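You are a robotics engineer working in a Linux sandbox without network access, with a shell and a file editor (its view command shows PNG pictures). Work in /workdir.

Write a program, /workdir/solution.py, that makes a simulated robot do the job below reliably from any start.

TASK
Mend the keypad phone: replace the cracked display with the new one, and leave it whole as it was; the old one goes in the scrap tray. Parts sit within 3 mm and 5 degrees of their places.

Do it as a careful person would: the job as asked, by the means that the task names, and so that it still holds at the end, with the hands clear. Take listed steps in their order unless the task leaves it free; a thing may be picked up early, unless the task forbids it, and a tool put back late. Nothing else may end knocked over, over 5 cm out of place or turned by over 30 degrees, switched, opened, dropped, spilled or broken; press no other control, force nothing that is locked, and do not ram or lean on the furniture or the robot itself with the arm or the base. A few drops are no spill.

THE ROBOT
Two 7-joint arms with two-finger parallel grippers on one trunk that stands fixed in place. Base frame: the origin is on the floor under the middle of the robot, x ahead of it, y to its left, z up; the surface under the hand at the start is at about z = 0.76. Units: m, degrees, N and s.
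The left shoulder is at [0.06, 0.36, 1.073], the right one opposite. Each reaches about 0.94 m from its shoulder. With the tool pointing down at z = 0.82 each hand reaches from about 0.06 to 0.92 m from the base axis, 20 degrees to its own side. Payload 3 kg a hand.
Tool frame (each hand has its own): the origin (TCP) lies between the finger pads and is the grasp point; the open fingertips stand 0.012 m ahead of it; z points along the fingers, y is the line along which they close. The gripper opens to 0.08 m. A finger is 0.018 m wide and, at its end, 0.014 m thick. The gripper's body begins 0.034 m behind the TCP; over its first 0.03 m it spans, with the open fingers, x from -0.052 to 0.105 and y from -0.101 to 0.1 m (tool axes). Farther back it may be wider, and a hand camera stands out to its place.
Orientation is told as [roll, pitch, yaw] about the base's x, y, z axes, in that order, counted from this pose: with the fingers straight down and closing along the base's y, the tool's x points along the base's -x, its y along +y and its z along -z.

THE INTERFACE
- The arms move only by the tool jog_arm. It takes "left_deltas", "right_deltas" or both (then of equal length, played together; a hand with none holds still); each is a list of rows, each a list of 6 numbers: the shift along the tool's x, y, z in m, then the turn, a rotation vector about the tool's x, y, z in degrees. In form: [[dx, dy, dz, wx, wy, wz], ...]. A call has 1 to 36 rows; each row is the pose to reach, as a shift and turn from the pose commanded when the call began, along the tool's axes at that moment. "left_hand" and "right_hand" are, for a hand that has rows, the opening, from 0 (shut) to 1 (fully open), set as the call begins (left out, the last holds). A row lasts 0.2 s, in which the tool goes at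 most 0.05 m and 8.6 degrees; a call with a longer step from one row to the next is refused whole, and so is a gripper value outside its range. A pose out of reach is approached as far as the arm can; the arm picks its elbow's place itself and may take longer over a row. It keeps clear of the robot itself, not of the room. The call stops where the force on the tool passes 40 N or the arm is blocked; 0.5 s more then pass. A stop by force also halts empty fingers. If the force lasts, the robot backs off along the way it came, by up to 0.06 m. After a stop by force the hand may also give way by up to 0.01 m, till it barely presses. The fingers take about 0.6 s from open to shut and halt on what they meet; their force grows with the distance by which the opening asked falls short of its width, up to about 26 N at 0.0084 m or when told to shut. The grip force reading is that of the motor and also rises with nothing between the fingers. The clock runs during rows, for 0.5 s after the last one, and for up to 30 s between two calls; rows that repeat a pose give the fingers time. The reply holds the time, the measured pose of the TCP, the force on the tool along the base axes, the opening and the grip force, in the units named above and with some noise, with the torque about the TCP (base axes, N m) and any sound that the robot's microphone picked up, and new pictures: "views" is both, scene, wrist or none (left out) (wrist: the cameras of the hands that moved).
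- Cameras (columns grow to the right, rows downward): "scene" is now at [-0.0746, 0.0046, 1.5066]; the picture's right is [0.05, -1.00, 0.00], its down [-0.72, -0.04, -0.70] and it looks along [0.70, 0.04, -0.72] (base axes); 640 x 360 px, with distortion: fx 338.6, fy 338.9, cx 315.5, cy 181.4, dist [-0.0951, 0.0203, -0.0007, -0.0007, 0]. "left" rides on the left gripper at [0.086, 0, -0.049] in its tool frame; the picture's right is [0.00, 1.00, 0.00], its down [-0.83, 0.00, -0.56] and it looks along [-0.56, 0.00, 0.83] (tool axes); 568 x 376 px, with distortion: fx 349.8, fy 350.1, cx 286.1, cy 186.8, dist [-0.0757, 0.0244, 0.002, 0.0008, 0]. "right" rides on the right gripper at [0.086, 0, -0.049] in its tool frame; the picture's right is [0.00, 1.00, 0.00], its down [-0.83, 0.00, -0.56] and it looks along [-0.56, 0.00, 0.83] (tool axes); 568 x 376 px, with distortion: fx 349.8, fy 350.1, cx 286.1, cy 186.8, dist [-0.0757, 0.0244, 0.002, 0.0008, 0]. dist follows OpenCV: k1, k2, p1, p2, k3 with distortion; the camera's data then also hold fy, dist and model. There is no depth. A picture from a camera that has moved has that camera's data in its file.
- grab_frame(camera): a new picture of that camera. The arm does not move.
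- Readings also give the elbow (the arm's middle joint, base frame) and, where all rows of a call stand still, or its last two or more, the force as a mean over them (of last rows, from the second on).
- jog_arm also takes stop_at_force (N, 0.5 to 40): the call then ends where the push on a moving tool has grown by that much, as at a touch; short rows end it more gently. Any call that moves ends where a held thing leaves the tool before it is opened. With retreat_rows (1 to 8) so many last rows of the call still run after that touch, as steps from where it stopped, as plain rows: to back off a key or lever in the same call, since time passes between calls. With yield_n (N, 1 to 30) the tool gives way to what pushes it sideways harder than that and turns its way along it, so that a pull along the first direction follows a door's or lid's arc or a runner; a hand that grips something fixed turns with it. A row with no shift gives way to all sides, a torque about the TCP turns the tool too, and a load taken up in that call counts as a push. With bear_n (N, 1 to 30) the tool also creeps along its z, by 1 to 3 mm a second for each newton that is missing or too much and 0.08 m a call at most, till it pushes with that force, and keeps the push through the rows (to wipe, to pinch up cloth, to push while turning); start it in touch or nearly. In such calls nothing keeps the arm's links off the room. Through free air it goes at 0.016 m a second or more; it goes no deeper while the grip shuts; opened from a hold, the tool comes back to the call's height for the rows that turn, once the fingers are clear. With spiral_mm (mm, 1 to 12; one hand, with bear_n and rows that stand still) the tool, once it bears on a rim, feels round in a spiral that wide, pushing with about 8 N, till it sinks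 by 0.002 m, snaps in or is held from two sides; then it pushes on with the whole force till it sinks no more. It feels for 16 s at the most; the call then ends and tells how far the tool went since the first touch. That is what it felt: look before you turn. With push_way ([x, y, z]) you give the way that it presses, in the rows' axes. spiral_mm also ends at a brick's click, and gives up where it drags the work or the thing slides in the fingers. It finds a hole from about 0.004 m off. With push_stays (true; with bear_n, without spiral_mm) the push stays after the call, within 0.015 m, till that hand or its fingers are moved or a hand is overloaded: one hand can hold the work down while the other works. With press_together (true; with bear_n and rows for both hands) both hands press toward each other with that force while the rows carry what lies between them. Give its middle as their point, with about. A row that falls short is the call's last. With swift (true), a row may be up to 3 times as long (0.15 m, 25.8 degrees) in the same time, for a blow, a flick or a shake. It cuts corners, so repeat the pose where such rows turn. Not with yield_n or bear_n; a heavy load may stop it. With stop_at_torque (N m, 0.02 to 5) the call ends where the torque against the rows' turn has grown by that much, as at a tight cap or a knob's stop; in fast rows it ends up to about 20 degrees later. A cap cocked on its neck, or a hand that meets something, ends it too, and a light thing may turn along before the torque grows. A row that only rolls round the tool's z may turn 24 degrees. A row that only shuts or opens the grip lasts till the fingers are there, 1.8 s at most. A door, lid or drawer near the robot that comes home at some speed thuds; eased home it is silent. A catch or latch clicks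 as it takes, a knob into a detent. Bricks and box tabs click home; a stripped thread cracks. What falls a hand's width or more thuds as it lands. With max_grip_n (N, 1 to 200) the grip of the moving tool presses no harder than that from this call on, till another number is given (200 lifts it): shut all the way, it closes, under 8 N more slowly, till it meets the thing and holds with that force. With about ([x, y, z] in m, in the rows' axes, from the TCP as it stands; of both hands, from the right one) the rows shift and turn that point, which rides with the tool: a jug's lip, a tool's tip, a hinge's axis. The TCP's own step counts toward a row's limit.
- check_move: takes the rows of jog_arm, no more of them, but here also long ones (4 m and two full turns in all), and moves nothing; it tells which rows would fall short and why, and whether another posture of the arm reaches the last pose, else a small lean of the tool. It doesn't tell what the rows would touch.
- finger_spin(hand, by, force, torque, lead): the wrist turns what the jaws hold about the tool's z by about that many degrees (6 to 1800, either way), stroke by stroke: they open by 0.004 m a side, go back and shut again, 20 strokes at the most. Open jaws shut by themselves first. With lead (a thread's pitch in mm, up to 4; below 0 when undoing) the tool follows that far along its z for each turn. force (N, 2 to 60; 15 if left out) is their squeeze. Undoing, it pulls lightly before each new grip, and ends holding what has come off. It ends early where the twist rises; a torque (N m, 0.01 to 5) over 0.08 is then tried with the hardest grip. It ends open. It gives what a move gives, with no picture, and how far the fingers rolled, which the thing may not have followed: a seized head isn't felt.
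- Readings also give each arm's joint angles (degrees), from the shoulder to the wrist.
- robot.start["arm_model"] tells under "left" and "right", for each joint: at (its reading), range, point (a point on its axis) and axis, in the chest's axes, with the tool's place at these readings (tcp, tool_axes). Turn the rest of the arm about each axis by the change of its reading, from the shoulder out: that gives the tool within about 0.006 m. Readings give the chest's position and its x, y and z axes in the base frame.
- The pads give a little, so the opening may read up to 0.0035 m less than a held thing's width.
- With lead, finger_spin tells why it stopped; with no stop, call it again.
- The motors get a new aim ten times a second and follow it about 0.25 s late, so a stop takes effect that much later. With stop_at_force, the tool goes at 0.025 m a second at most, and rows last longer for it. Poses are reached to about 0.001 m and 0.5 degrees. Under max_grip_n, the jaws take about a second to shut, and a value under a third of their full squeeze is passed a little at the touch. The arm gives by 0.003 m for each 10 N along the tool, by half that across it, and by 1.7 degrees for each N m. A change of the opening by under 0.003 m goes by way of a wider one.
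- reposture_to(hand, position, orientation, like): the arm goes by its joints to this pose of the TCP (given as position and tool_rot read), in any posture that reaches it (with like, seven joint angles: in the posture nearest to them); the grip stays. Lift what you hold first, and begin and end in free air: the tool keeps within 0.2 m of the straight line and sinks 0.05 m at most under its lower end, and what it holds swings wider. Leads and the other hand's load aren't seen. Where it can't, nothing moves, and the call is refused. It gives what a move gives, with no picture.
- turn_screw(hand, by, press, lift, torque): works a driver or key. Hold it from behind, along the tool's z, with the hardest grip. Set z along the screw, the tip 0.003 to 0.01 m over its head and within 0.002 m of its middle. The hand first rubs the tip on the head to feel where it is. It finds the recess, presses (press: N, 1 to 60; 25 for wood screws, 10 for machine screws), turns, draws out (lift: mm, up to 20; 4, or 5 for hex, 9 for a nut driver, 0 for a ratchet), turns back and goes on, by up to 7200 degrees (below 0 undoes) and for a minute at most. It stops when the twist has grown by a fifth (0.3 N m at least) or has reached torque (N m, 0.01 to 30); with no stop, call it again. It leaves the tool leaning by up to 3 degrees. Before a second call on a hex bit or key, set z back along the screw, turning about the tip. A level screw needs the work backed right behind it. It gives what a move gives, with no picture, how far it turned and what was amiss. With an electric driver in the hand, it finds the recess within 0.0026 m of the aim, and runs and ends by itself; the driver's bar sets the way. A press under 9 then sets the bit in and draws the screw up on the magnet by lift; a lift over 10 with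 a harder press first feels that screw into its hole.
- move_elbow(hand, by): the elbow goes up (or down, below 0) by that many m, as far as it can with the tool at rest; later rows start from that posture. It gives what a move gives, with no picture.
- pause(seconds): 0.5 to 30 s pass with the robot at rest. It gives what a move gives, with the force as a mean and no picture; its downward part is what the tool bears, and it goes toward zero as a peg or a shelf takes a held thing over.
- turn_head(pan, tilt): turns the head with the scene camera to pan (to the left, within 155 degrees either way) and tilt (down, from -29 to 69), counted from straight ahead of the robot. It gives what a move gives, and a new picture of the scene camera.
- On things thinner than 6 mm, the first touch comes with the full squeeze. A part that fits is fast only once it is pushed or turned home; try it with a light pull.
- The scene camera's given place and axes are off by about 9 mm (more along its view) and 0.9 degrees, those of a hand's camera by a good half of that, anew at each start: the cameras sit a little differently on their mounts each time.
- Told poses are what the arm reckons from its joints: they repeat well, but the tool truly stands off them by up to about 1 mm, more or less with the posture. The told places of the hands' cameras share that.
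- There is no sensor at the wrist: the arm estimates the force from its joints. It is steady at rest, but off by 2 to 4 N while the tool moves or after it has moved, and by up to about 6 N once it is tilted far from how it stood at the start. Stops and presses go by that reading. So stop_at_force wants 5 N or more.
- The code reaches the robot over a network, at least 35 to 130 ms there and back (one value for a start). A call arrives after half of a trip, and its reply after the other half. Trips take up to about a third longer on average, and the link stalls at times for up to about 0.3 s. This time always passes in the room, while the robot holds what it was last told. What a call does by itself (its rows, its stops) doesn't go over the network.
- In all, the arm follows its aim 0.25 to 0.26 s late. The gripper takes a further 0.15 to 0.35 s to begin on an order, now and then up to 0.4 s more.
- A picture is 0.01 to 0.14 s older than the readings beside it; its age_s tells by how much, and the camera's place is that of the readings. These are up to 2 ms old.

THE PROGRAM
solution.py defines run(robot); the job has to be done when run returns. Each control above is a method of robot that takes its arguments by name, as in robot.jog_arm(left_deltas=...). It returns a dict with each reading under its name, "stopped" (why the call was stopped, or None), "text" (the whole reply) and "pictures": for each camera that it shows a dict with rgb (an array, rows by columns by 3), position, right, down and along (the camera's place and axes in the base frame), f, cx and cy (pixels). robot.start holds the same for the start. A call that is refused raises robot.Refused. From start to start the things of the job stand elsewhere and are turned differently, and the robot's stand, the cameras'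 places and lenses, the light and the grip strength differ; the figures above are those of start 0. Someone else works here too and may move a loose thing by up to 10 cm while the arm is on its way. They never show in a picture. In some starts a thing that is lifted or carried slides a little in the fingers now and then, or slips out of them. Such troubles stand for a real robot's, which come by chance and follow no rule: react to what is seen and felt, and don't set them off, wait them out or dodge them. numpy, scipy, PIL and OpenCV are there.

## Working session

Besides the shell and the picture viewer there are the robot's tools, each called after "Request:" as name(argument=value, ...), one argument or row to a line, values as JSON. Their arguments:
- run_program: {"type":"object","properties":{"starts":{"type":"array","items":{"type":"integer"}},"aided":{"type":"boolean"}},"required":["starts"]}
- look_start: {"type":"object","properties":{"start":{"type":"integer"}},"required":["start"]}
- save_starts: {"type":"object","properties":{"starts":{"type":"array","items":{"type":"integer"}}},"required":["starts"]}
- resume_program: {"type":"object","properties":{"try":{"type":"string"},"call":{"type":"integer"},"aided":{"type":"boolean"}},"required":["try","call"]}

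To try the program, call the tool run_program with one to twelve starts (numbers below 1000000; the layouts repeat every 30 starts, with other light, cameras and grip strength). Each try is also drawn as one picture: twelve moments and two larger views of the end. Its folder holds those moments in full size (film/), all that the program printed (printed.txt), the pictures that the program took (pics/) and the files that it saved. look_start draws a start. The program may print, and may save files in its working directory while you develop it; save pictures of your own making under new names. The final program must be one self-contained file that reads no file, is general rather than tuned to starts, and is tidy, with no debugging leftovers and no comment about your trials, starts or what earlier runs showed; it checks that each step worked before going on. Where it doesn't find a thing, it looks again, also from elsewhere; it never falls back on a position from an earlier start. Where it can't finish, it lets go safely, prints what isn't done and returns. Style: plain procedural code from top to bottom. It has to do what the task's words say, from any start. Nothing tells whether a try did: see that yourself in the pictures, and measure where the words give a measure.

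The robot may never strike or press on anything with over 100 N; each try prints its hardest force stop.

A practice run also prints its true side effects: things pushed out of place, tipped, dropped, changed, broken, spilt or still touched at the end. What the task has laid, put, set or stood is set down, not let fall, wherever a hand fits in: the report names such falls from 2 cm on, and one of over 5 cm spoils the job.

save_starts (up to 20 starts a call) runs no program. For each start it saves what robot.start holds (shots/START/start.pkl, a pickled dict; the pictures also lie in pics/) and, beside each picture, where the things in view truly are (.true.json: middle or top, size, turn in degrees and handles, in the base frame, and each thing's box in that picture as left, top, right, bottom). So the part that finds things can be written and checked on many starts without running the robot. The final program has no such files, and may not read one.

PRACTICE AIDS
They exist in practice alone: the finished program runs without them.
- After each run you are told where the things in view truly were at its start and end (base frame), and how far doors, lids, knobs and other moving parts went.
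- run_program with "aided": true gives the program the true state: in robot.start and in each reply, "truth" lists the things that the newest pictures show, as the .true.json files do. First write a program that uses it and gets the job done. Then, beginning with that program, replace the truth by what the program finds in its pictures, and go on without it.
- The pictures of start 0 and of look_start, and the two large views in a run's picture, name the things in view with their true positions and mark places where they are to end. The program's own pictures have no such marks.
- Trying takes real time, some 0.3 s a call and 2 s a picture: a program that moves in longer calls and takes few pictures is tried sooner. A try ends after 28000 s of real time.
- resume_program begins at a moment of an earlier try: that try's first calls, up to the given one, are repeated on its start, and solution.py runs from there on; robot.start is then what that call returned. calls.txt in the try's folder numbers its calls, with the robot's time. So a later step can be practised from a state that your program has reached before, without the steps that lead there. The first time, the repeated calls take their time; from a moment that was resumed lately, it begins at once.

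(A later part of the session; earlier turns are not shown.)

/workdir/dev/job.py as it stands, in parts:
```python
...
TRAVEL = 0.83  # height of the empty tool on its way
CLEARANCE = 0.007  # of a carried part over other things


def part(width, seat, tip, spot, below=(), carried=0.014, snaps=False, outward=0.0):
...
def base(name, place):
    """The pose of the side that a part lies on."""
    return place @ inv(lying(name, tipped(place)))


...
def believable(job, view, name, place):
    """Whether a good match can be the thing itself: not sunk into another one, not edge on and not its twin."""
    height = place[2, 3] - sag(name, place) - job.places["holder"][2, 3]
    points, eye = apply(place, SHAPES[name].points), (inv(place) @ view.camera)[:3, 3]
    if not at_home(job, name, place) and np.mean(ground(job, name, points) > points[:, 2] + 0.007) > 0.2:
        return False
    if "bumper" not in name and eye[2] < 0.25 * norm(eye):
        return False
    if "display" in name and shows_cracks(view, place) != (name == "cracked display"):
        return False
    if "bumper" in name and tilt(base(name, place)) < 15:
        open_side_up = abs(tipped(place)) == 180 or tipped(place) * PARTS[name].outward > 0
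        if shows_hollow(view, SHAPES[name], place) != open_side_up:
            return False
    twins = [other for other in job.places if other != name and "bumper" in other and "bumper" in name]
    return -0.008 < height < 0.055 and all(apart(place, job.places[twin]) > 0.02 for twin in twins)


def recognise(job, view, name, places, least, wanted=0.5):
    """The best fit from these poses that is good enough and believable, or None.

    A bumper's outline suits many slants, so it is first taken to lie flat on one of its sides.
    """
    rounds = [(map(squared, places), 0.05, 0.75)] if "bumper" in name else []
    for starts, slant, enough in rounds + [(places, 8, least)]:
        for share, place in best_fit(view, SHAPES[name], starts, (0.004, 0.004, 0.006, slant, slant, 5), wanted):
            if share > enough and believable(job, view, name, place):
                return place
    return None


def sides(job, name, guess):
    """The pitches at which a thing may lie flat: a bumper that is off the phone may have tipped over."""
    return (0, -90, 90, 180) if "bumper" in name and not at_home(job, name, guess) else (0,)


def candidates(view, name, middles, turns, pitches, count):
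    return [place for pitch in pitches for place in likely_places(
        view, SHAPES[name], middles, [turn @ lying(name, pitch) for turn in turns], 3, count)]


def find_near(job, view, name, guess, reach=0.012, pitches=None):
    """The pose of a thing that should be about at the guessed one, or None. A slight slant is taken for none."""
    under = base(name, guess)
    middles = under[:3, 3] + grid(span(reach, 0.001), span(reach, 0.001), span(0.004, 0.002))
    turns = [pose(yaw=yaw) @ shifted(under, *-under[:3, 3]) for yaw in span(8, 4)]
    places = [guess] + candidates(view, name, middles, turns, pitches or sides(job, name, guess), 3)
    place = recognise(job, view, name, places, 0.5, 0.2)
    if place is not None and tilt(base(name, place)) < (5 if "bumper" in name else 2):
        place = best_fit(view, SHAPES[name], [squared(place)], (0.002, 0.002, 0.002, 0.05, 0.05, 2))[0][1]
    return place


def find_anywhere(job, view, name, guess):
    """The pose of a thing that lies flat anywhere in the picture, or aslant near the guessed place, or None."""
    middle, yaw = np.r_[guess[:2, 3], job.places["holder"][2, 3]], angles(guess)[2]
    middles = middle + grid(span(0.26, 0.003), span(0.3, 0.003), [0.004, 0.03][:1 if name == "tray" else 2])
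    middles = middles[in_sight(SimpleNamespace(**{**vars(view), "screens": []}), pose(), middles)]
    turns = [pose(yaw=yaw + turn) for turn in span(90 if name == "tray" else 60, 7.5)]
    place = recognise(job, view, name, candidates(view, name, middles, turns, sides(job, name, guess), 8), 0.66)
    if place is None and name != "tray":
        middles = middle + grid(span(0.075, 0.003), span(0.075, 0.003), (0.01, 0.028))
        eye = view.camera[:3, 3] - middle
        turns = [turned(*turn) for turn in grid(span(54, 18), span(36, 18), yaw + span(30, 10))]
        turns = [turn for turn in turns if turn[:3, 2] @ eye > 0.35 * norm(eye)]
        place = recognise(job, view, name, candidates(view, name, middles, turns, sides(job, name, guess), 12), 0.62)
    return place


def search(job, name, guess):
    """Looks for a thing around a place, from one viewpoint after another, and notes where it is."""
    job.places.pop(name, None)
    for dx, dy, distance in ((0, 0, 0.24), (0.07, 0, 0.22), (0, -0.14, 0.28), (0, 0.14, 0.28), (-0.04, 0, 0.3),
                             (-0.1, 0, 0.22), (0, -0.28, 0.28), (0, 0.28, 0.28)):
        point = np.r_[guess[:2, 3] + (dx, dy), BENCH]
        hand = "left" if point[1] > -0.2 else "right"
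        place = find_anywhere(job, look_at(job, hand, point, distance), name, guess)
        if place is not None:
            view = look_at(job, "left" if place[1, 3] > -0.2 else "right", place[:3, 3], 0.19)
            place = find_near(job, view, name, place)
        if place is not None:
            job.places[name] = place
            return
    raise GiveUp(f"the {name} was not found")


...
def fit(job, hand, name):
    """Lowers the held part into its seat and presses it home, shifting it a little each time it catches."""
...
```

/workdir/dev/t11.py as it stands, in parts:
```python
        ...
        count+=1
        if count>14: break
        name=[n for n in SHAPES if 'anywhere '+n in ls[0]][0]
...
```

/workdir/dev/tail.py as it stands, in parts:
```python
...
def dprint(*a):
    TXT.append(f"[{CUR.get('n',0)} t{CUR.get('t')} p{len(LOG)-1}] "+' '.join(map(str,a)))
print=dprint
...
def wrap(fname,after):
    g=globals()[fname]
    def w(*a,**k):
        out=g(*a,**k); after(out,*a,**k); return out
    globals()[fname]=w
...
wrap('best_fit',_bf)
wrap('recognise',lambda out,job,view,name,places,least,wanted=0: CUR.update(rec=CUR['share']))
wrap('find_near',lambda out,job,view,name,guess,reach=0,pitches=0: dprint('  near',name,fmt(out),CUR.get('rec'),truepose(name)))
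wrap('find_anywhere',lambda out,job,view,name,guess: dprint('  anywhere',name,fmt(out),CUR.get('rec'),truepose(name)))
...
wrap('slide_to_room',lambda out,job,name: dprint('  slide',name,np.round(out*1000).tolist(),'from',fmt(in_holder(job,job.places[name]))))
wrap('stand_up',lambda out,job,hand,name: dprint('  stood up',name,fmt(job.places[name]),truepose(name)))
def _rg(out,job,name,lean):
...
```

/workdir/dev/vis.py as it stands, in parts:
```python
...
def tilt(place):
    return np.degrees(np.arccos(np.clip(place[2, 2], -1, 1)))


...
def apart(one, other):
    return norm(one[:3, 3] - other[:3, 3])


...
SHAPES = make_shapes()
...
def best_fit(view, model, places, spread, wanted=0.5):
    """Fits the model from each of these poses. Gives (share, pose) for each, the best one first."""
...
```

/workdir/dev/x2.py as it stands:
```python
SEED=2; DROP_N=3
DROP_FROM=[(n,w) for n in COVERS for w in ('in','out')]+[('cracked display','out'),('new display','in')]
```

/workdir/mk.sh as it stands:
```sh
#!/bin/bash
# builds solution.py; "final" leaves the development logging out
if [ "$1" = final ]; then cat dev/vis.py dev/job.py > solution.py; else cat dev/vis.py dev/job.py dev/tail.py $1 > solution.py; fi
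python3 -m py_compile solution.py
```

View /workdir/m1.png

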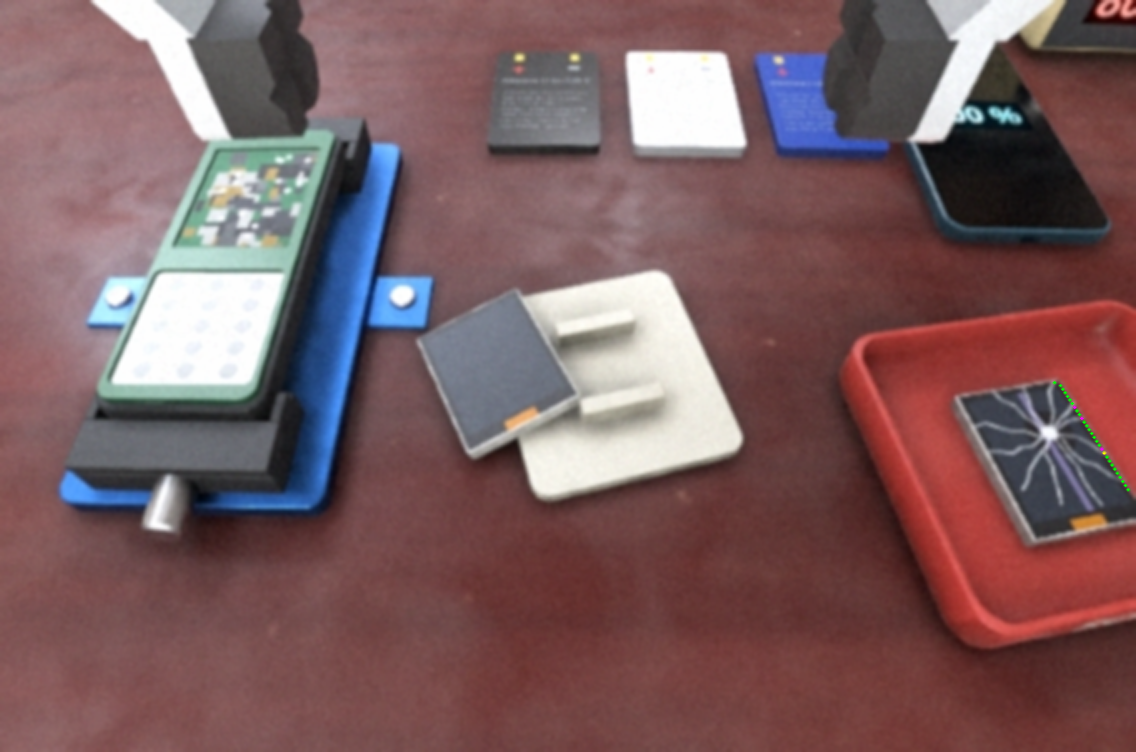

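```bash
cd /workdir/dev; python3 - <<'EOF'
j=open('job.py').read()
def rep(a,b):
    global j
    assert j.count(a)==1,(j.count(a),a)
    j=j.replace(a,b)
rep('''    twins = [other for other in job.places if other != name and "bumper" in other and "bumper" in name]
    return -0.008 < height < 0.055 and all(apart(place, job.places[twin]) > 0.02 for twin in twins)
''','''    twins = [other for other in job.places if other != name and other.split()[-1] == name.split()[-1]]
    return -0.008 < height < 0.055 and all(apart(place, job.places[twin]) > 0.012 for twin in twins)
''')
a=j.index('def recognise('); b=j.index('def sides(')
j=j[:a]+'''def recognise(job, view, name, places, wanted=0.5):
    """The best believable fit from these poses, as (share, pose).

    A bumper's outline suits many slants, so it is taken to lie flat unless a slant suits it far better.
    """
    best = 0, None
    rounds = [(map(squared, places), 0.05, 0), (places, 8, 0.08)] if "bumper" in name else [(places, 8, 0)]
    for starts, slant, handicap in rounds:
        if best[0] < SURE:
            for share, place in best_fit(view, SHAPES[name], starts, (0.004, 0.004, 0.006, slant, slant, 5), wanted):
                if share - handicap > best[0] and believable(job, view, name, place):
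                    best = share - handicap, place
    return best


'''+j[b:]
rep('''CLEARANCE = 0.007  # of a carried part over other things
''','''CLEARANCE = 0.007  # of a carried part over other things
SURE, FAIR, FAINT = 0.85, 0.62, 0.5  # shares of a model's points that meet edges in the picture
''')
rep('''def find_near(job, view, name, guess, reach=0.012, pitches=None):''','''def find_near(job, view, name, guess, reach=0.012, pitches=None, least=FAINT):''')
rep('''    place = recognise(job, view, name, places, 0.5, 0.2)
    if place is not None and tilt(base(name, place)) < (5 if "bumper" in name else 2):
''','''    share, place = recognise(job, view, name, places, 0.2)
    if share < least:
        return None
    if tilt(base(name, place)) < (5 if "bumper" in name else 2):
''')
rep('''    place = recognise(job, view, name, candidates(view, name, middles, turns, sides(job, name, guess), 8), 0.66)
    if place is None and name != "tray":
''','''    fits = [recognise(job, view, name, candidates(view, name, middles, turns, sides(job, name, guess), 8))]
    if fits[0][0] < SURE and name != "tray":
''')
rep('''        place = recognise(job, view, name, candidates(view, name, middles, turns, sides(job, name, guess), 12), 0.62)
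    return place
''','''        fits += [recognise(job, view, name, candidates(view, name, middles, turns, sides(job, name, guess), 12))]
    share, place = max(fits, key=lambda fit: fit[0])
    return place if share > FAIR else None
''')
rep('''            place = find_near(job, view, name, place)
''','''            place = find_near(job, view, name, place, least=FAIR)
''')
open('job.py','w').write(j)
t=open('tail.py').read()
t=t.replace("wrap('recognise',lambda out,job,view,name,places,least,wanted=0: CUR.update(rec=CUR['share']))","wrap('recognise',lambda out,job,view,name,places,wanted=0: CUR.update(rec=(round(float(out[0]),2),CUR['share'][:3])))")
t=t.replace("guess,reach=0,pitches=0: dprint('  near'","guess,reach=0,pitches=0,least=0: dprint('  near'")
t=t.replace("wrap('stand_up'","wrap('lift_by_ends',lambda out,job,hand,name,lean,step: dprint('  lifted by ends',name))\nwrap('stand_up'")
open('tail.py','w').write(t)
s=open('t11.py').read()
s=s.replace("if count>14: break","if count>(5 if '014' in d or '018_start19' in d else 9): break")
open('t11.py','w').write(s)
EOF
(python3 t11.py 018_start25 '017_*' > o1.txt &  python3 t11.py '018_start2[0-46]' 018_start19 '01[4]_*' > o2.txt; wait); cat o1.txt o2.txt | python3 -c "
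import sys,re
n=0
for l in sys.stdin:
    n+=1
    m=re.search(r'err (\w+) .*\], (\d+)\) \[([\d.]*)\] true tilt (\d+)',l)
    if not m or int(m[1])>3 or abs(int(m[2])-int(m[4]))>5 or float(m[3])<0.8: print(l[:130].rstrip())
print(n)"
```

```text
018_start25 47 cracked display err 8 ([54.0, 2.0, -1.0], 54) [0.86] true tilt 53 yaw 0.0 | was  [683.7, 110.3, 772.5, 48.4, 19.0,
018_start25 60 cracked display err 12 ([53.0, 5.0, -0.0], 53) [0.81] true tilt 53 yaw 0.0 | was  [684.3, 96.1, 764.8, -0.9, 10.6,
018_start21 84 torch bumper err 1 ([15.0, 79.0, 3.0], 80) [0.84] true tilt 109 yaw 0.0 | was  [635.9, 94.9, 796.8, -0.9, -96.6, -0
78
```

```bash
cd /workdir; cat dev/drop.py dev/x2.py > dev/x3.py; ./mk.sh dev/x3.py; python3 -m pyflakes solution.py 2>/dev/null | head
```

```text
(no output)
```

Request:
run_program(
  starts=[19,20,25,27,28,29],
  aided=true,
)

```text
start 19: the program ran to its end; ended at 495 s after 341 calls; force stops 0; side effects: none; picture: runs/019_start19/film.png
truly, at the start (base frame, m): new display middle [0.641, 0.081, 0.776], turned -91.0 degrees; steel bezel middle [0.762, 0.195, 0.794], turned -90.0 degrees; keypad middle [0.71, 0.195, 0.796], turned -90.0 degrees; phone chassis middle [0.74, 0.195, 0.786], turned -90.0 degrees; front shell middle [0.74, 0.195, 0.794], turned -90.0 degrees; torch bumper middle [0.801, 0.195, 0.795], turned -90.0 degrees; plain bumper middle [0.678, 0.195, 0.794], turned -90.0 degrees; cracked display middle [0.766, 0.195, 0.793], turned -90.0 degrees; scrap top [0.662, -0.09, 0.764], turned -70.0 degrees; charging plug middle [0.723, -0.18, 0.763], turned -90.0 degrees; scrap tray middle [0.662, -0.09, 0.77], turned -70.0 degrees; charging cable middle [0.691, -0.263, 0.763];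 leaflet middle [0.792, 0.504, 0.862], turned -80.0 degrees; phone with a flat battery middle [0.85, -0.11, 0.764], turned 90.0 degrees; display rest middle [0.641, 0.081, 0.766], turned -91.0 degrees; spare battery middle [0.865, -0.04, 0.763], turned -90.0 degrees
truly, at the end (base frame, m): new display middle [0.766, 0.195, 0.793], turned -90.0 degrees; steel bezel middle [0.762, 0.194, 0.794], turned -90.0 degrees; keypad middle [0.71, 0.195, 0.796], turned -90.0 degrees; front shell middle [0.74, 0.195, 0.794], turned -90.0 degrees; torch bumper middle [0.801, 0.195, 0.795], turned -90.0 degrees; plain bumper middle [0.678, 0.195, 0.794], turned -90.0 degrees; cracked display middle [0.663, -0.089, 0.766], turned -70.0 degrees; scrap top [0.662, -0.09, 0.764], turned -70.0 degrees; charging cable middle [0.691, -0.263, 0.763]; leaflet middle [0.792, 0.504, 0.862], turned -80.0 degrees; bench charger middle [0.79, -0.41, 0.777], turned -90.0 degrees; charging plug middle [0.723, -0.18, 0.763], turned -90.0 degrees
cpu 26 t 494.5 OK ['torch bumper: it slipped out of the fingers', 'keypad: it slipped out of the fingers', 'new display: it slipped out of the fingers']

start 20: the program ran to its end; ended at 775 s after 523 calls; force stops 0; side effects: none; picture: runs/019_start20/film.png
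truly, at the start (base frame, m): new display middle [0.701, 0.046, 0.776], turned -115.0 degrees; steel bezel middle [0.812, 0.145, 0.794], turned -90.0 degrees; keypad middle [0.76, 0.145, 0.796], turned -90.0 degrees; phone chassis middle [0.79, 0.145, 0.786], turned -90.0 degrees; front shell middle [0.79, 0.145, 0.794], turned -90.0 degrees; torch bumper middle [0.851, 0.145, 0.795], turned -90.0 degrees; plain bumper middle [0.728, 0.145, 0.794], turned -90.0 degrees; cracked display middle [0.816, 0.145, 0.793], turned -90.0 degrees; scrap top [0.712, -0.108, 0.764], turned -77.0 degrees; scrap tray middle [0.712, -0.108, 0.77], turned -77.0 degrees; charging plug middle [0.773, -0.23, 0.763], turned -90.0 degrees; display rest middle [0.701, 0.046, 0.766], turned -115.0 degrees; charging cable middle [0.741, -0.313, 0.763]; leaflet middle [0.835, 0.572, 0.862], turned -88.0 degrees; phone with a flat battery middle [0.9, -0.16, 0.764], turned 90.0 degrees; spare battery middle [0.915, -0.09, 0.763], turned -90.0 degrees
truly, at the end (base frame, m): new display middle [0.816, 0.145, 0.793], turned -90.0 degrees; steel bezel middle [0.812, 0.145, 0.794], turned -90.0 degrees; keypad middle [0.76, 0.145, 0.796], turned -90.0 degrees; front shell middle [0.79, 0.145, 0.794], turned -90.0 degrees; torch bumper middle [0.851, 0.145, 0.795], turned -89.0 degrees; plain bumper middle [0.728, 0.145, 0.794], turned -90.0 degrees; cracked display middle [0.712, -0.107, 0.766], turned -77.0 degrees; scrap top [0.712, -0.108, 0.764], turned -77.0 degrees; charging cable middle [0.741, -0.313, 0.763]; charging plug middle [0.773, -0.23, 0.763], turned -90.0 degrees
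truly, parts that move: warming plate key slides from 0 (shut) to 2 (open) mm: -0 at the start, -0 to -0 on the way, -0 at the end
cpu 36 t 774.9 OK ['front shell: it slipped out of the fingers', 'keypad: it slipped out of the fingers', 'plain bumper: it slipped out of the fingers', 'plain bumper: it caught, and pulled the shell loose', 'front shell: it has left its seat']

start 25: the program ran to its end; ended at 556 s after 382 calls; force stops 0; side effects: none; picture: runs/019_start25/film.png
truly, at the start (base frame, m): new display middle [0.714, 0.015, 0.776], turned -102.0 degrees; steel bezel middle [0.712, 0.145, 0.794], turned -90.0 degrees; keypad middle [0.66, 0.145, 0.796], turned -90.0 degrees; phone chassis middle [0.69, 0.145, 0.786], turned -90.0 degrees; front shell middle [0.69, 0.145, 0.794], turned -90.0 degrees; torch bumper middle [0.751, 0.145, 0.795], turned -90.0 degrees; plain bumper middle [0.628, 0.145, 0.794], turned -90.0 degrees; cracked display middle [0.716, 0.145, 0.793], turned -90.0 degrees; scrap top [0.553, -0.002, 0.764], turned -83.0 degrees; charging plug middle [0.673, -0.23, 0.763], turned -90.0 degrees; phone with a flat battery middle [0.8, -0.16, 0.764], turned 90.0 degrees; display rest middle [0.714, 0.015, 0.766], turned -102.0 degrees; scrap tray middle [0.553, -0.002, 0.77], turned -83.0 degrees; spare battery middle [0.815, -0.09, 0.763], turned -90.0 degrees; charging cable middle [0.641, -0.313, 0.763]; spare battery middle [0.815, -0.025, 0.763], turned -90.0 degrees
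truly, at the end (base frame, m): new display middle [0.715, 0.145, 0.793], turned -90.0 degrees; steel bezel middle [0.712, 0.145, 0.794], turned -90.0 degrees; keypad middle [0.659, 0.145, 0.796], turned -90.0 degrees; front shell middle [0.69, 0.145, 0.794], turned -90.0 degrees; torch bumper middle [0.751, 0.145, 0.795], turned -90.0 degrees; plain bumper middle [0.628, 0.145, 0.794], turned -90.0 degrees; cracked display middle [0.554, -0.002, 0.766], turned -83.0 degrees; scrap top [0.553, -0.002, 0.764], turned -83.0 degrees; charging cable middle [0.641, -0.313, 0.763]; leaflet middle [0.763, 0.466, 0.862], turned -90.0 degrees; charging plug middle [0.673, -0.23, 0.763], turned -90.0 degrees; bench charger middle [0.74, -0.46, 0.777], turned -90.0 degrees
cpu 33 t 556.2 OK ['torch bumper: it slipped out of the fingers', 'keypad: the fingers got no hold of it', 'new display: it slipped out of the fingers', 'new display: the fingers got no hold of it', 'new display: the fingers got no hold of it', 'plain bumper: it slipped out of the fingers']

start 27: the program ran to its end; ended at 670 s after 426 calls; force stops 0; side effects: none; picture: runs/019_start27/film.png
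truly, at the start (base frame, m): new display middle [0.653, 0.016, 0.776], turned -63.0 degrees; steel bezel middle [0.762, 0.145, 0.794], turned -90.0 degrees; keypad middle [0.71, 0.145, 0.796], turned -90.0 degrees; phone chassis middle [0.74, 0.145, 0.786], turned -90.0 degrees; front shell middle [0.74, 0.145, 0.794], turned -90.0 degrees; torch bumper middle [0.801, 0.145, 0.795], turned -90.0 degrees; plain bumper middle [0.678, 0.145, 0.794], turned -90.0 degrees; cracked display middle [0.766, 0.145, 0.793], turned -90.0 degrees; scrap top [0.602, -0.131, 0.764], turned -91.0 degrees; charging plug middle [0.723, -0.23, 0.763], turned -90.0 degrees; charging cable middle [0.691, -0.313, 0.763]; scrap tray middle [0.602, -0.131, 0.77], turned -91.0 degrees; phone with a flat battery middle [0.85, -0.16, 0.764], turned 90.0 degrees; bench charger middle [0.79, -0.46, 0.777], turned -90.0 degrees; display rest middle [0.653, 0.016, 0.766], turned -63.0 degrees; spare battery middle [0.865, -0.09, 0.763], turned -90.0 degrees
truly, at the end (base frame, m): new display middle [0.766, 0.145, 0.793], turned -89.0 degrees; steel bezel middle [0.762, 0.145, 0.794], turned -89.0 degrees; keypad middle [0.71, 0.145, 0.796], turned -90.0 degrees; front shell middle [0.74, 0.145, 0.794], turned -90.0 degrees; torch bumper middle [0.801, 0.145, 0.795], turned -90.0 degrees; plain bumper middle [0.678, 0.145, 0.794], turned -90.0 degrees; cracked display middle [0.603, -0.131, 0.766], turned -90.0 degrees; scrap top [0.602, -0.131, 0.764], turned -91.0 degrees; charging cable middle [0.691, -0.313, 0.763]; leaflet middle [0.785, 0.459, 0.862], turned -99.0 degrees; scrap tray middle [0.602, -0.131, 0.77], turned -91.0 degrees; charging plug middle [0.723, -0.23, 0.763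], turned -90.0 degrees; bench charger middle [0.79, -0.46, 0.777], turned -90.0 degrees
cpu 41 t 670.2 OK ['bezel: it slipped out of the fingers', 'new display: it slipped out of the fingers', 'new display: the fingers got no hold of it', 'keypad: it slipped out of the fingers', 'torch bumper: it slipped out of the fingers', 'plain bumper: it slipped out of the fingers']

start 28: the program ran to its end; ended at 594 s after 382 calls; force stops 0; side effects: none; picture: runs/019_start28/film.png
truly, at the start (base frame, m): new display middle [0.734, 0.065, 0.776], turned -81.0 degrees; steel bezel middle [0.812, 0.195, 0.794], turned -90.0 degrees; keypad middle [0.76, 0.195, 0.796], turned -90.0 degrees; phone chassis middle [0.79, 0.195, 0.786], turned -90.0 degrees; front shell middle [0.79, 0.195, 0.794], turned -90.0 degrees; torch bumper middle [0.851, 0.195, 0.795], turned -90.0 degrees; plain bumper middle [0.728, 0.195, 0.794], turned -90.0 degrees; cracked display middle [0.816, 0.195, 0.793], turned -90.0 degrees; scrap top [0.743, -0.055, 0.764], turned -78.0 degrees; scrap tray middle [0.743, -0.055, 0.77], turned -78.0 degrees; display rest middle [0.734, 0.065, 0.766], turned -81.0 degrees; charging plug middle [0.773, -0.18, 0.763], turned -90.0 degrees; charging cable middle [0.741, -0.263, 0.763]
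truly, at the end (base frame, m): new display middle [0.816, 0.195, 0.793], turned -90.0 degrees; steel bezel middle [0.812, 0.195, 0.794], turned -90.0 degrees; keypad middle [0.76, 0.195, 0.796], turned -90.0 degrees; front shell middle [0.79, 0.195, 0.794], turned -90.0 degrees; torch bumper middle [0.851, 0.195, 0.795], turned -90.0 degrees; plain bumper middle [0.728, 0.195, 0.794], turned -90.0 degrees; cracked display middle [0.743, -0.054, 0.766], turned -78.0 degrees; scrap top [0.743, -0.055, 0.764], turned -78.0 degrees; charging cable middle [0.741, -0.263, 0.763]
cpu 40 t 594.2 OK ['plain bumper: it slipped out of the fingers', 'torch bumper: it slipped out of the fingers', 'new display: it slipped out of the fingers', 'new display: the fingers got no hold of it', 'new display: the fingers got no hold of it', 'keypad: it slipped out of the fingers', 'plain bumper: it slipped out of the fingers']

start 29: the program ran to its end; ended at 516 s after 347 calls; force stops 0; side effects: none; picture: runs/019_start29/film.png
truly, at the start (base frame, m): new display middle [0.722, -0.041, 0.776], turned -77.0 degrees; steel bezel middle [0.812, 0.095, 0.794], turned -90.0 degrees; keypad middle [0.76, 0.095, 0.796], turned -90.0 degrees; phone chassis middle [0.79, 0.095, 0.786], turned -90.0 degrees; front shell middle [0.79, 0.095, 0.794], turned -90.0 degrees; torch bumper middle [0.851, 0.095, 0.795], turned -90.0 degrees; plain bumper middle [0.728, 0.095, 0.794], turned -90.0 degrees; cracked display middle [0.816, 0.095, 0.793], turned -90.0 degrees; scrap top [0.664, -0.184, 0.764], turned -96.0 degrees; scrap tray middle [0.664, -0.184, 0.77], turned -96.0 degrees; charging plug middle [0.773, -0.28, 0.763], turned -90.0 degrees; charging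 cable middle [0.741, -0.363, 0.763]; display rest middle [0.722, -0.041, 0.766], turned -77.0 degrees; leaflet middle [0.843, 0.406, 0.862], turned -98.0 degrees; phone with a flat battery middle [0.9, -0.21, 0.764], turned 90.0 degrees; spare battery middle [0.915, -0.14, 0.763], turned -90.0 degrees
truly, at the end (base frame, m): new display middle [0.816, 0.095, 0.793], turned -90.0 degrees; steel bezel middle [0.812, 0.095, 0.794], turned -90.0 degrees; keypad middle [0.76, 0.095, 0.796], turned -90.0 degrees; front shell middle [0.79, 0.095, 0.794], turned -90.0 degrees; torch bumper middle [0.851, 0.095, 0.795], turned -90.0 degrees; plain bumper middle [0.728, 0.095, 0.794], turned -90.0 degrees; cracked display middle [0.666, -0.185, 0.766], turned -96.0 degrees; scrap top [0.664, -0.184, 0.764], turned -96.0 degrees; charging cable middle [0.741, -0.363, 0.763]; scrap tray middle [0.664, -0.184, 0.77], turned -96.0 degrees; charging plug middle [0.773, -0.28, 0.763], turned -90.0 degrees; leaflet middle [0.843, 0.406, 0.862], turned -98.0 degrees
cpu 24 t 516.2 OK ['bezel: it slipped out of the fingers', 'front shell: it slipped out of the fingers', 'plain bumper: it slipped out of the fingers']
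```

```bash
cd /workdir; grep -n -B32 -A3 "pulled the shell" runs/019_start20/trace.txt | cut -c1-220; grep -n -B8 -A6 "keypad: the fingers" runs/019_start25/trace.txt | cut -c1-220; grep -h -E "slide |lifted by" runs/019_*/trace.txt | cut -c1-200
```

```text
167-[320 t472.9 p96]   held torch bumper [-0.7, 0.4, -18.0, 0.6, 6.0, 0.0] [0.8] at [850.5, 144.5, 786.1, 0.4, 0.3, 0.2] TRUE [851.0, 145.0, 785.0] yaw 1.0 tilt 0
168-[323 t476.6 p97]   near torch bumper [850.3, 145.1, 786.1, 0.0, -0.0, 0.1] (0.84, [0.85, 0.85]) TRUE [851.0, 145.0, 785.0] yaw 1.0 tilt 0
169-[323 t476.6 p97]   seated? torch bumper True [-0.3, 0.2, 0.1, 0.0, -0.0, -0.1]
170-[323 t476.6 p97] done: torch bumper to its seat
171-[323 t476.6 p97] ===== plain bumper seat
172-[325 t481.9 p98]   near plain bumper [596.0, 487.9, 761.3, 0.0, -0.0, -0.7] (0.98, [0.98, 0.98, 0.98]) TRUE [596.0, 487.0, 760.0] yaw 0.0 tilt 0
173-[328 t485.2 p99]   near plain bumper [596.2, 487.7, 761.2, 0.0, -0.0, -1.0] (0.96, [0.96, 0.96]) TRUE [596.0, 487.0, 760.0] yaw 0.0 tilt 0
174-[333 t491.4 p100]   held plain bumper [-0.3, 0.2, -17.2, -0.2, 0.1, -0.2] [0.97] at [596.0, 488.3, 775.6, -0.0, 0.0, -1.3] TRUE [596.0, 488.0, 774.0] yaw -1.0 tilt 1
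175-[334 t495.1 p100] TESTDROP ('plain bumper', 'in') [-152.9, 19.7, 14.0, -0.0, 0.0, 0.0]
176-[340 t503.6 p101]   anywhere plain bumper [639.8, 159.3, 762.6, 0.0, 0.0, 0.8] (0.96, [0.96, 0.95, 0.77]) TRUE [640.0, 158.0, 760.0] yaw 1.0 tilt 0
177-[342 t509.4 p102]   near plain bumper [639.5, 158.5, 761.6, 0.0, 0.0, 0.5] (0.98, [0.98, 0.98, 0.98]) TRUE [640.0, 158.0, 760.0] yaw 1.0 tilt 0
178-[342 t509.4 p102] plain bumper: it slipped out of the fingers
179-[342 t509.4 p102] done: plain bumper to its bench
180-[344 t513.1 p103]   near front shell [789.4, 145.1, 790.0, 0.0, 0.0, 0.0] (0.81, [0.81, 0.81, 0.8]) TRUE [790.0, 145.0, 789.0] yaw 0.0 tilt 0
181-[344 t513.1 p103]   seated? front shell True [0.2, 0.3, -0.0, 0.0, 0.0, -0.1]
182-[346 t515.9 p104]   near torch bumper [850.4, 145.1, 785.9, 0.0, 0.0, -0.1] (0.85, [0.85, 0.85]) TRUE [851.0, 145.0, 785.0] yaw 1.0 tilt 0
183-[346 t515.9 p104]   seated? torch bumper True [-0.2, 0.2, -0.1, 0.0, 0.0, -0.2]
184-[346 t515.9 p104] ===== plain bumper seat
185-[348 t519.4 p105]   near plain bumper [639.7, 157.9, 761.0, 0.0, -0.0, 0.5] (0.98, [0.98, 0.98, 0.98]) TRUE [640.0, 158.0, 760.0] yaw 1.0 tilt 0
186-[351 t522.9 p106]   near plain bumper [639.9, 157.7, 761.2, 0.0, -0.0, 0.2] (0.97, [0.97, 0.97]) TRUE [640.0, 158.0, 760.0] yaw 1.0 tilt 0
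187-[356 t528.7 p107]   held plain bumper [0.4, 0.2, -17.3, -0.3, 0.0, 0.3] [0.97] at [640.1, 157.7, 775.6, -0.0, 0.0, 0.5] TRUE [640.0, 158.0, 775.0] yaw 1.0 tilt 0
188-[358 t531.4 p108]   held plain bumper [0.3, 0.2, -17.3, -0.2, 0.0, 0.3] [0.95] at [727.3, 144.8, 807.5, 0.1, 0.1, 0.0] TRUE [728.0, 145.0, 806.0] yaw 1.0 tilt 0
189-[363 t537.9 p108]   lower plain bumper 4.3
190-[364 t538.9 p109]   held plain bumper [0.4, 0.2, -17.3, -0.3, 0.0, 0.3] [0.97] at [727.0, 144.2, 790.3, 0.0, 0.1, 0.0] TRUE [727.0, 144.0, 789.0] yaw 1.0 tilt 0
191-[366 t541.4 p110]   held plain bumper [0.3, 0.2, -17.3, -0.3, 0.0, 0.3] [0.95] at [726.2, 143.9, 806.8, 0.0, 0.1, -0.0] TRUE [727.0, 144.0, 806.0] yaw 1.0 tilt 0
192-[371 t547.0 p110]   lower plain bumper 14.3
193-[372 t548.0 p111]   held plain bumper [0.4, 0.2, -17.3, -0.3, 0.0, 0.3] [0.96] at [726.8, 145.0, 800.3, 0.0, 0.1, -0.0] TRUE [727.0, 145.0, 799.0] yaw 1.0 tilt 0
194-[374 t550.1 p112]   held plain bumper [0.3, 0.2, -17.3, -0.2, 0.0, 0.3] [0.95] at [726.7, 144.9, 807.0, 0.1, 0.1, 0.0] TRUE [727.0, 145.0, 806.0] yaw 1.0 tilt 0
195-[381 t557.5 p112]    * bring/fit/lower  ['heard: pop']
196-[381 t557.5 p112]   lower plain bumper 14.3
197-[382 t558.6 p113]   held plain bumper [0.3, 0.2, -17.3, -0.2, 0.0, 0.4] [0.95] at [726.9, 145.6, 800.3, 0.0, -0.2, 0.2] TRUE [727.0, 146.0, 799.0] yaw 1.0 tilt 1
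198-[384 t560.7 p114]   held plain bumper [0.3, 0.2, -17.3, -0.2, 0.0, 0.4] [0.95] at [727.1, 145.1, 807.3, 0.0, -0.2, 0.2] TRUE [727.0, 145.0, 806.0] yaw 1.0 tilt 1
199:[384 t560.7 p114] plain bumper: it caught, and pulled the shell loose
200-[384 t560.7 p114]   spot [-0.195, 0.34] 792
201-[386 t566.2 p115]   held plain bumper [0.5, 0.2, -17.3, -0.3, 0.0, 0.4] [0.97] at [596.6, 486.8, 775.3, -0.2, -0.3, -0.3] TRUE [597.0, 487.0, 774.0] yaw 0.0 tilt 1
202-[387 t568.8 p115]   lower plain bumper -0.7
51-[94 t147.0 p33]   near front shell [535.8, 388.0, 759.9, -0.0, 0.0, -0.1] (0.91, [0.91, 0.91, 0.91]) TRUE [537.0, 389.0, 760.0] yaw 0.0 tilt 0
52-[94 t147.0 p33]   spot [-0.155, 0.245] 928
53-[94 t147.0 p33] done: front shell to its spot
54-[94 t147.0 p33]   spot [-0.16, 0.16] 928
55-[94 t147.0 p33] ===== keypad spot
56-[96 t151.4 p34]   near keypad [659.7, 144.4, 789.2, 0.0, -0.0, 0.2] (0.79, [0.79, 0.79]) TRUE [660.0, 145.0, 791.0] yaw 0.0 tilt 0
57-[99 t154.4 p35]   near keypad [659.5, 144.6, 789.2, -0.0, -0.0, -0.0] (0.78, [0.78, 0.78]) TRUE [660.0, 145.0, 791.0] yaw 0.0 tilt 0
58-[105 t161.9 p36]   near keypad [659.8, 144.3, 789.0, 0.0, -0.0, 0.3] (0.85, [0.85, 0.81, 0.79]) TRUE [659.0, 145.0, 791.0] yaw 0.0 tilt 0
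59:[105 t161.9 p36] keypad: the fingers got no hold of it
60-[105 t161.9 p36]   spot [-0.16, 0.16] 928
61-[105 t161.9 p36] ===== keypad spot
62-[107 t164.1 p37]   near keypad [659.7, 144.3, 789.1, 0.0, -0.0, 0.3] (0.82, [0.82, 0.81]) TRUE [659.0, 145.0, 791.0] yaw 0.0 tilt 0
63-[110 t167.1 p38]   near keypad [659.8, 144.5, 789.0, -0.0, -0.0, -0.2] (0.81, [0.81, 0.8, 0.79]) TRUE [659.0, 145.0, 791.0] yaw 0.0 tilt 0
64-[115 t172.9 p39]   held keypad [-0.8, -0.1, -14.7, -0.4, -0.0, 0.1] [0.76] at [659.1, 144.4, 802.7, -0.2, -0.0, -0.2] TRUE [659.0, 145.0, 804.0] yaw 0.0 tilt 0
65-[115 t172.9 p39]   spot [-0.16, 0.16] 928
[178 t262.0 p58]   slide new display [87.0, -23.0, 0.0] from [22.8, -97.7, 5.6, -21.3, -0.3, -12.5]
[192 t283.5 p62]   slide new display [87.0, -23.0, 0.0] from [27.0, -98.6, 5.6, -21.2, -0.2, -12.6]
[171 t266.1 p56]   slide new display [42.0, -42.0, 0.0] from [-39.1, -75.1, -1.6, -0.0, 0.0, 24.7]
[165 t264.7 p56]   slide new display [23.0, -87.0, 0.0] from [10.5, -36.3, 18.0, 47.7, 11.9, -15.8]
[169 t274.7 p56]   lifted by ends new display
[183 t296.4 p61]   slide new display [0.0, -60.0, 0.0] from [25.4, -58.6, 4.0, 13.9, 0.3, 10.8]
```

```bash
cd /workdir; awk '$1>=356 && $1<=384' runs/019_start20/moves.txt | cut -c1-200; sed -n 202,275p runs/019_start20/trace.txt | grep -E "lower|held (plain|torch|front)|heard|seated" | cut -c1-170; cd dev; python3 show.py 019_start20 108 109 111 113 sc=1.6 cols=2 crop=60,0,510,260
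```

```text
356 t528.7 bring/bring/pick/see_held left [0.6397, 0.1574, 0.7929] [0.3, 0.0, 0.2] F[-0.9, 0.5, -0.2] gap 0.0586  
357 t530.4 bring/bring/fit/carry/carry left [0.7272, 0.1444, 0.8248] [0.3, 0.2, -0.4] F[-0.5, 2.0, 1.0] gap 0.0586  
358 t531.4 bring/bring/fit/carry/carry/see_held left [0.727, 0.1445, 0.8248] [0.3, 0.1, -0.3] F[0.1, 1.6, 0.6] gap 0.0586  
359 t532.3 bring/bring/fit left [0.727, 0.1445, 0.8247] [0.3, 0.1, -0.3] F[0.4, 2.0, 1.2] gap 0.0586  
360 t533.3 bring/bring/fit left [0.727, 0.1445, 0.8248] [0.3, 0.1, -0.3] F[0.1, 2.0, 0.7] gap 0.0586  
361 t534.1 bring/bring/fit left [0.7261, 0.1445, 0.8247] [0.3, 0.1, -0.3] F[-1.3, -0.1, 0.9] gap 0.0586  
362 t535.1 bring/bring/fit left [0.7261, 0.1445, 0.8245] [0.3, 0.1, -0.3] F[-2.2, -0.4, 1.8] gap 0.0586  
363 t537.9 bring/bring/fit/lower left [0.7266, 0.1438, 0.8076] [0.3, 0.1, -0.4] F[-1.9, -0.5, 2.4] gap 0.0586 TOUCH 
364 t538.9 bring/bring/fit/see_held left [0.7266, 0.1439, 0.8076] [0.3, 0.1, -0.3] F[-2.1, -0.5, 2.8] gap 0.0586  
365 t540.4 bring/bring/fit left [0.7259, 0.1437, 0.8243] [0.3, 0.1, -0.3] F[-1.0, 1.4, 0.1] gap 0.0586  
366 t541.4 bring/bring/fit/see_held left [0.7259, 0.1436, 0.8241] [0.3, 0.1, -0.3] F[-1.2, 1.6, 0.4] gap 0.0586  
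367 t542.4 bring/bring/fit left [0.7261, 0.145, 0.8245] [0.3, 0.1, 0.1] F[-0.6, 0.6, 1.1] gap 0.0586  
368 t543.4 bring/bring/fit left [0.7263, 0.145, 0.8247] [0.3, 0.1, 0.2] F[1.0, -0.6, 1.0] gap 0.0586  
369 t544.2 bring/bring/fit left [0.7265, 0.1446, 0.8246] [0.3, 0.1, -0.4] F[0.0, 0.0, 1.9] gap 0.0586  
370 t545.2 bring/bring/fit left [0.7265, 0.1446, 0.8249] [0.3, 0.1, -0.3] F[-0.2, -0.9, 0.9] gap 0.0586  
371 t547.0 bring/bring/fit/lower left [0.7265, 0.1447, 0.8176] [0.3, 0.1, -0.3] F[-0.4, 0.6, 2.1] gap 0.0586 TOUCH 
372 t548.0 bring/bring/fit/see_held left [0.7265, 0.1447, 0.8176] [0.3, 0.1, -0.3] F[0.1, 0.4, 2.0] gap 0.0586  
373 t549.1 bring/bring/fit left [0.7264, 0.1446, 0.8245] [0.3, 0.1, -0.3] F[-0.8, -0.6, 1.6] gap 0.0586  
374 t550.1 bring/bring/fit/see_held left [0.7264, 0.1446, 0.8243] [0.3, 0.1, -0.3] F[0.2, 0.1, 1.6] gap 0.0586  
375 t551.0 bring/bring/fit left [0.7263, 0.1444, 0.8256] [0.3, 0.1, -0.3] F[-1.5, 0.9, 2.5] gap 0.0586  
376 t552.0 bring/bring/fit left [0.7263, 0.1445, 0.8253] [0.3, 0.1, -0.3] F[-2.0, 0.3, 2.1] gap 0.0586  
377 t552.8 bring/bring/fit left [0.7262, 0.1447, 0.8243] [-0.2, 0.0, 0.2] F[0.3, 0.0, 0.1] gap 0.0586  
378 t553.8 bring/bring/fit left [0.7262, 0.1447, 0.8244] [-0.2, 0.0, 0.2] F[0.0, -0.2, 0.4] gap 0.0586  
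379 t554.6 bring/bring/fit left [0.7266, 0.1455, 0.8246] [0.2, -0.2, -0.2] F[-1.2, 1.9, 2.0] gap 0.0586  
380 t555.6 bring/bring/fit left [0.7265, 0.1451, 0.8249] [0.2, -0.2, -0.2] F[-1.9, 1.3, 2.6] gap 0.0586  
381 t557.5 bring/bring/fit/lower left [0.7265, 0.1453, 0.8176] [0.2, -0.2, -0.2] F[-1.1, 0.2, 0.3] gap 0.0586 TOUCH ['heard: pop']
382 t558.6 bring/bring/fit/see_held left [0.7265, 0.1453, 0.8176] [0.2, -0.2, -0.2] F[-1.4, 0.4, 0.8] gap 0.0586  
383 t559.7 bring/bring/fit left [0.7266, 0.1448, 0.8247] [0.2, -0.2, -0.2] F[-0.6, 1.5, 1.0] gap 0.0586  
384 t560.7 bring/bring/fit/see_held left [0.7267, 0.1448, 0.8246] [0.2, -0.2, -0.2] F[-1.1, 1.5, 0.7] gap 0.0586  
[387 t568.8 p115]   lower plain bumper -0.7
[402 t590.0 p120]   held torch bumper [-0.9, 0.4, -18.0, 0.6, 6.1, 0.7] [0.75] at [850.5, 145.1, 808.0, 0.6, 0.0, -0.1] TRUE [850.0, 145.0, 807.0] yaw 1.0 tilt 0
[404 t596.6 p121]   held torch bumper [-0.9, 0.4, -18.1, 0.7, 6.1, 0.9] [0.75] at [646.6, 486.9, 775.2, 0.1, 0.1, 0.1] TRUE [646.0, 487.0, 774.0] yaw 1.0 tilt 0
[405 t599.2 p121]   lower torch bumper -0.9
[416 t615.5 p124]    * bring/bring/pick  ['heard: pop']
[418 t617.5 p125]   held front shell [-0.5, 0.3, -14.4, 0.5, 0.2, 0.1] [0.77] at [788.4, 145.1, 807.3, 0.4, -0.0, 0.0] TRUE [789.0, 145.0, 806.0] yaw 0.0 tilt 0
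[420 t622.7 p126]   held front shell [-0.7, 0.3, -18.3, 0.5, 2.4, -0.2] [0.9, 0.9, 0.23, 0.21] at [635.9, 391.9, 772.6, 0.2, 2.3, -0.2] TRUE [637.0, 392.0, 769.0] yaw 0.0
[421 t625.3 p126]   lower front shell -0.6
[426 t633.7 p128]   seated? bezel True [0.6, 0.3, 0.2, 0.0, 0.0, -0.3]
[428 t636.2 p129]   seated? keypad True [0.4, 0.6, -0.1, 0.0, -0.0, -0.0]
[438 t650.5 p132]   held front shell [-0.5, 0.4, -13.7, 0.5, 0.0, -0.1] [0.94] at [636.3, 392.6, 775.5, 0.4, 0.0, -0.3] TRUE [637.0, 393.0, 774.0] yaw 0.0 tilt 0
[440 t655.9 p133]   held front shell [-0.4, 0.3, -13.7, 0.8, 0.0, -0.1] [0.77] at [788.6, 144.2, 807.9, 0.2, -0.1, -0.3] TRUE [789.0, 145.0, 806.0] yaw 0.0 tilt 0
[447 t664.4 p133]    * bring/fit/lower  ['heard: snap']
[447 t664.4 p133]   lower front shell -0.0
[450 t667.4 p134]   held front shell [-0.4, 0.3, -13.7, 0.8, 0.0, -0.1] [0.76] at [789.3, 144.7, 790.0, 0.5, 0.0, 0.1] TRUE [790.0, 145.0, 789.0] yaw 0.0 tilt 0
[453 t671.0 p135]   seated? front shell True [0.4, 0.2, 0.2, 0.0, -0.0, -0.0]
[463 t686.2 p138]   held torch bumper [-1.0, 0.5, -17.1, 1.0, 6.2, 0.1] [0.66] at [646.3, 486.5, 776.8, 0.8, 0.0, -0.9] TRUE [646.0, 486.0, 775.0] yaw 0.0 tilt 1
[465 t692.9 p139]   held torch bumper [-1.1, 0.5, -17.2, 1.2, 6.2, 0.3] [0.58] at [850.0, 145.0, 807.4, 0.2, 0.1, -0.0] TRUE [850.0, 145.0, 806.0] yaw 1.0 tilt 1
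[470 t698.4 p139]   lower torch bumper 14.8
[471 t699.4 p140]   held torch bumper [-1.1, 0.5, -17.1, 1.2, 6.2, 0.5] [0.59] at [852.1, 144.7, 800.8, -0.2, 0.0, 0.6] TRUE [852.0, 145.0, 799.0] yaw 1.0 tilt 1
[473 t701.5 p141]   held torch bumper [-1.1, 0.5, -17.1, 1.3, 6.2, 0.5] [0.61] at [852.2, 144.5, 806.7, -0.2, 0.0, 0.7] TRUE [852.0, 145.0, 805.0] yaw 1.0 tilt 1
[478 t708.4 p141]    * bring/fit/lower  ['heard: snap']
[478 t708.4 p141]   lower torch bumper 0.2
[481 t711.4 p142]   held torch bumper [-1.1, 0.3, -17.0, 0.9, 6.2, 0.9] [0.5] at [851.0, 144.6, 786.1, 0.6, -0.2, 0.6] TRUE [851.0, 145.0, 785.0] yaw 1.0 tilt 0
[482 t713.4 p142]    * fit/release/set_fingers  ['heard: pop']
[484 t715.6 p143]   seated? torch bumper True [-0.4, 0.3, -0.4, 0.0, -0.0, -0.5]
[486 t718.7 p144]   seated? front shell True [0.3, 0.1, -0.0, 0.0, 0.0, -0.0]
[488 t721.5 p145]   seated? torch bumper True [-0.1, 0.2, -0.3, 0.0, 0.0, -0.6]
[498 t736.5 p148]   held plain bumper [0.3, 0.4, -17.5, 0.6, 0.0, -0.1] [0.95] at [596.6, 487.0, 775.4, 0.4, 0.0, -0.7] TRUE [596.0, 487.0, 774.0] yaw 0.0 tilt 0
[500 t742.0 p149]   held plain bumper [0.2, 0.4, -17.5, 0.8, -0.0, 0.1] [0.95] at [727.4, 145.1, 808.3, -0.1, -0.1, 0.2] TRUE [728.0, 145.0, 807.0] yaw 1.0 tilt 0
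[503 t746.0 p149]   lower plain bumper 14.3
[504 t747.0 p150]   held plain bumper [0.2, 0.4, -17.5, 0.9, -0.0, 0.3] [0.96] at [726.5, 144.8, 800.3, 0.0, -0.1, 0.4] TRUE [727.0, 145.0, 799.0] yaw 1.0 tilt 0
[506 t749.1 p151]   held plain bumper [0.2, 0.4, -17.5, 1.0, -0.0, 0.3] [0.96] at [726.6, 144.7, 808.3, 0.1, -0.1, 0.4] TRUE [727.0, 145.0, 807.0] yaw 1.0 tilt 0
[509 t754.3 p151]    * bring/fit/lower  ['heard: snap']
[509 t754.3 p151]   lower plain bumper 0.0
[512 t757.5 p152]   held plain bumper [0.2, 0.4, -17.5, 1.0, -0.0, 0.3] [0.97] at [727.9, 145.1, 786.0, 0.4, -0.3, -0.1] TRUE [728.0, 145.0, 785.0] yaw 0.0 tilt 0
[515 t760.8 p153]   seated? plain bumper True [0.1, 0.2, 0.3, 0.0, 0.0, -0.6]
[517 t763.9 p154]   seated? front shell True [0.3, 0.1, 0.1, 0.0, 0.0, -0.0]
```

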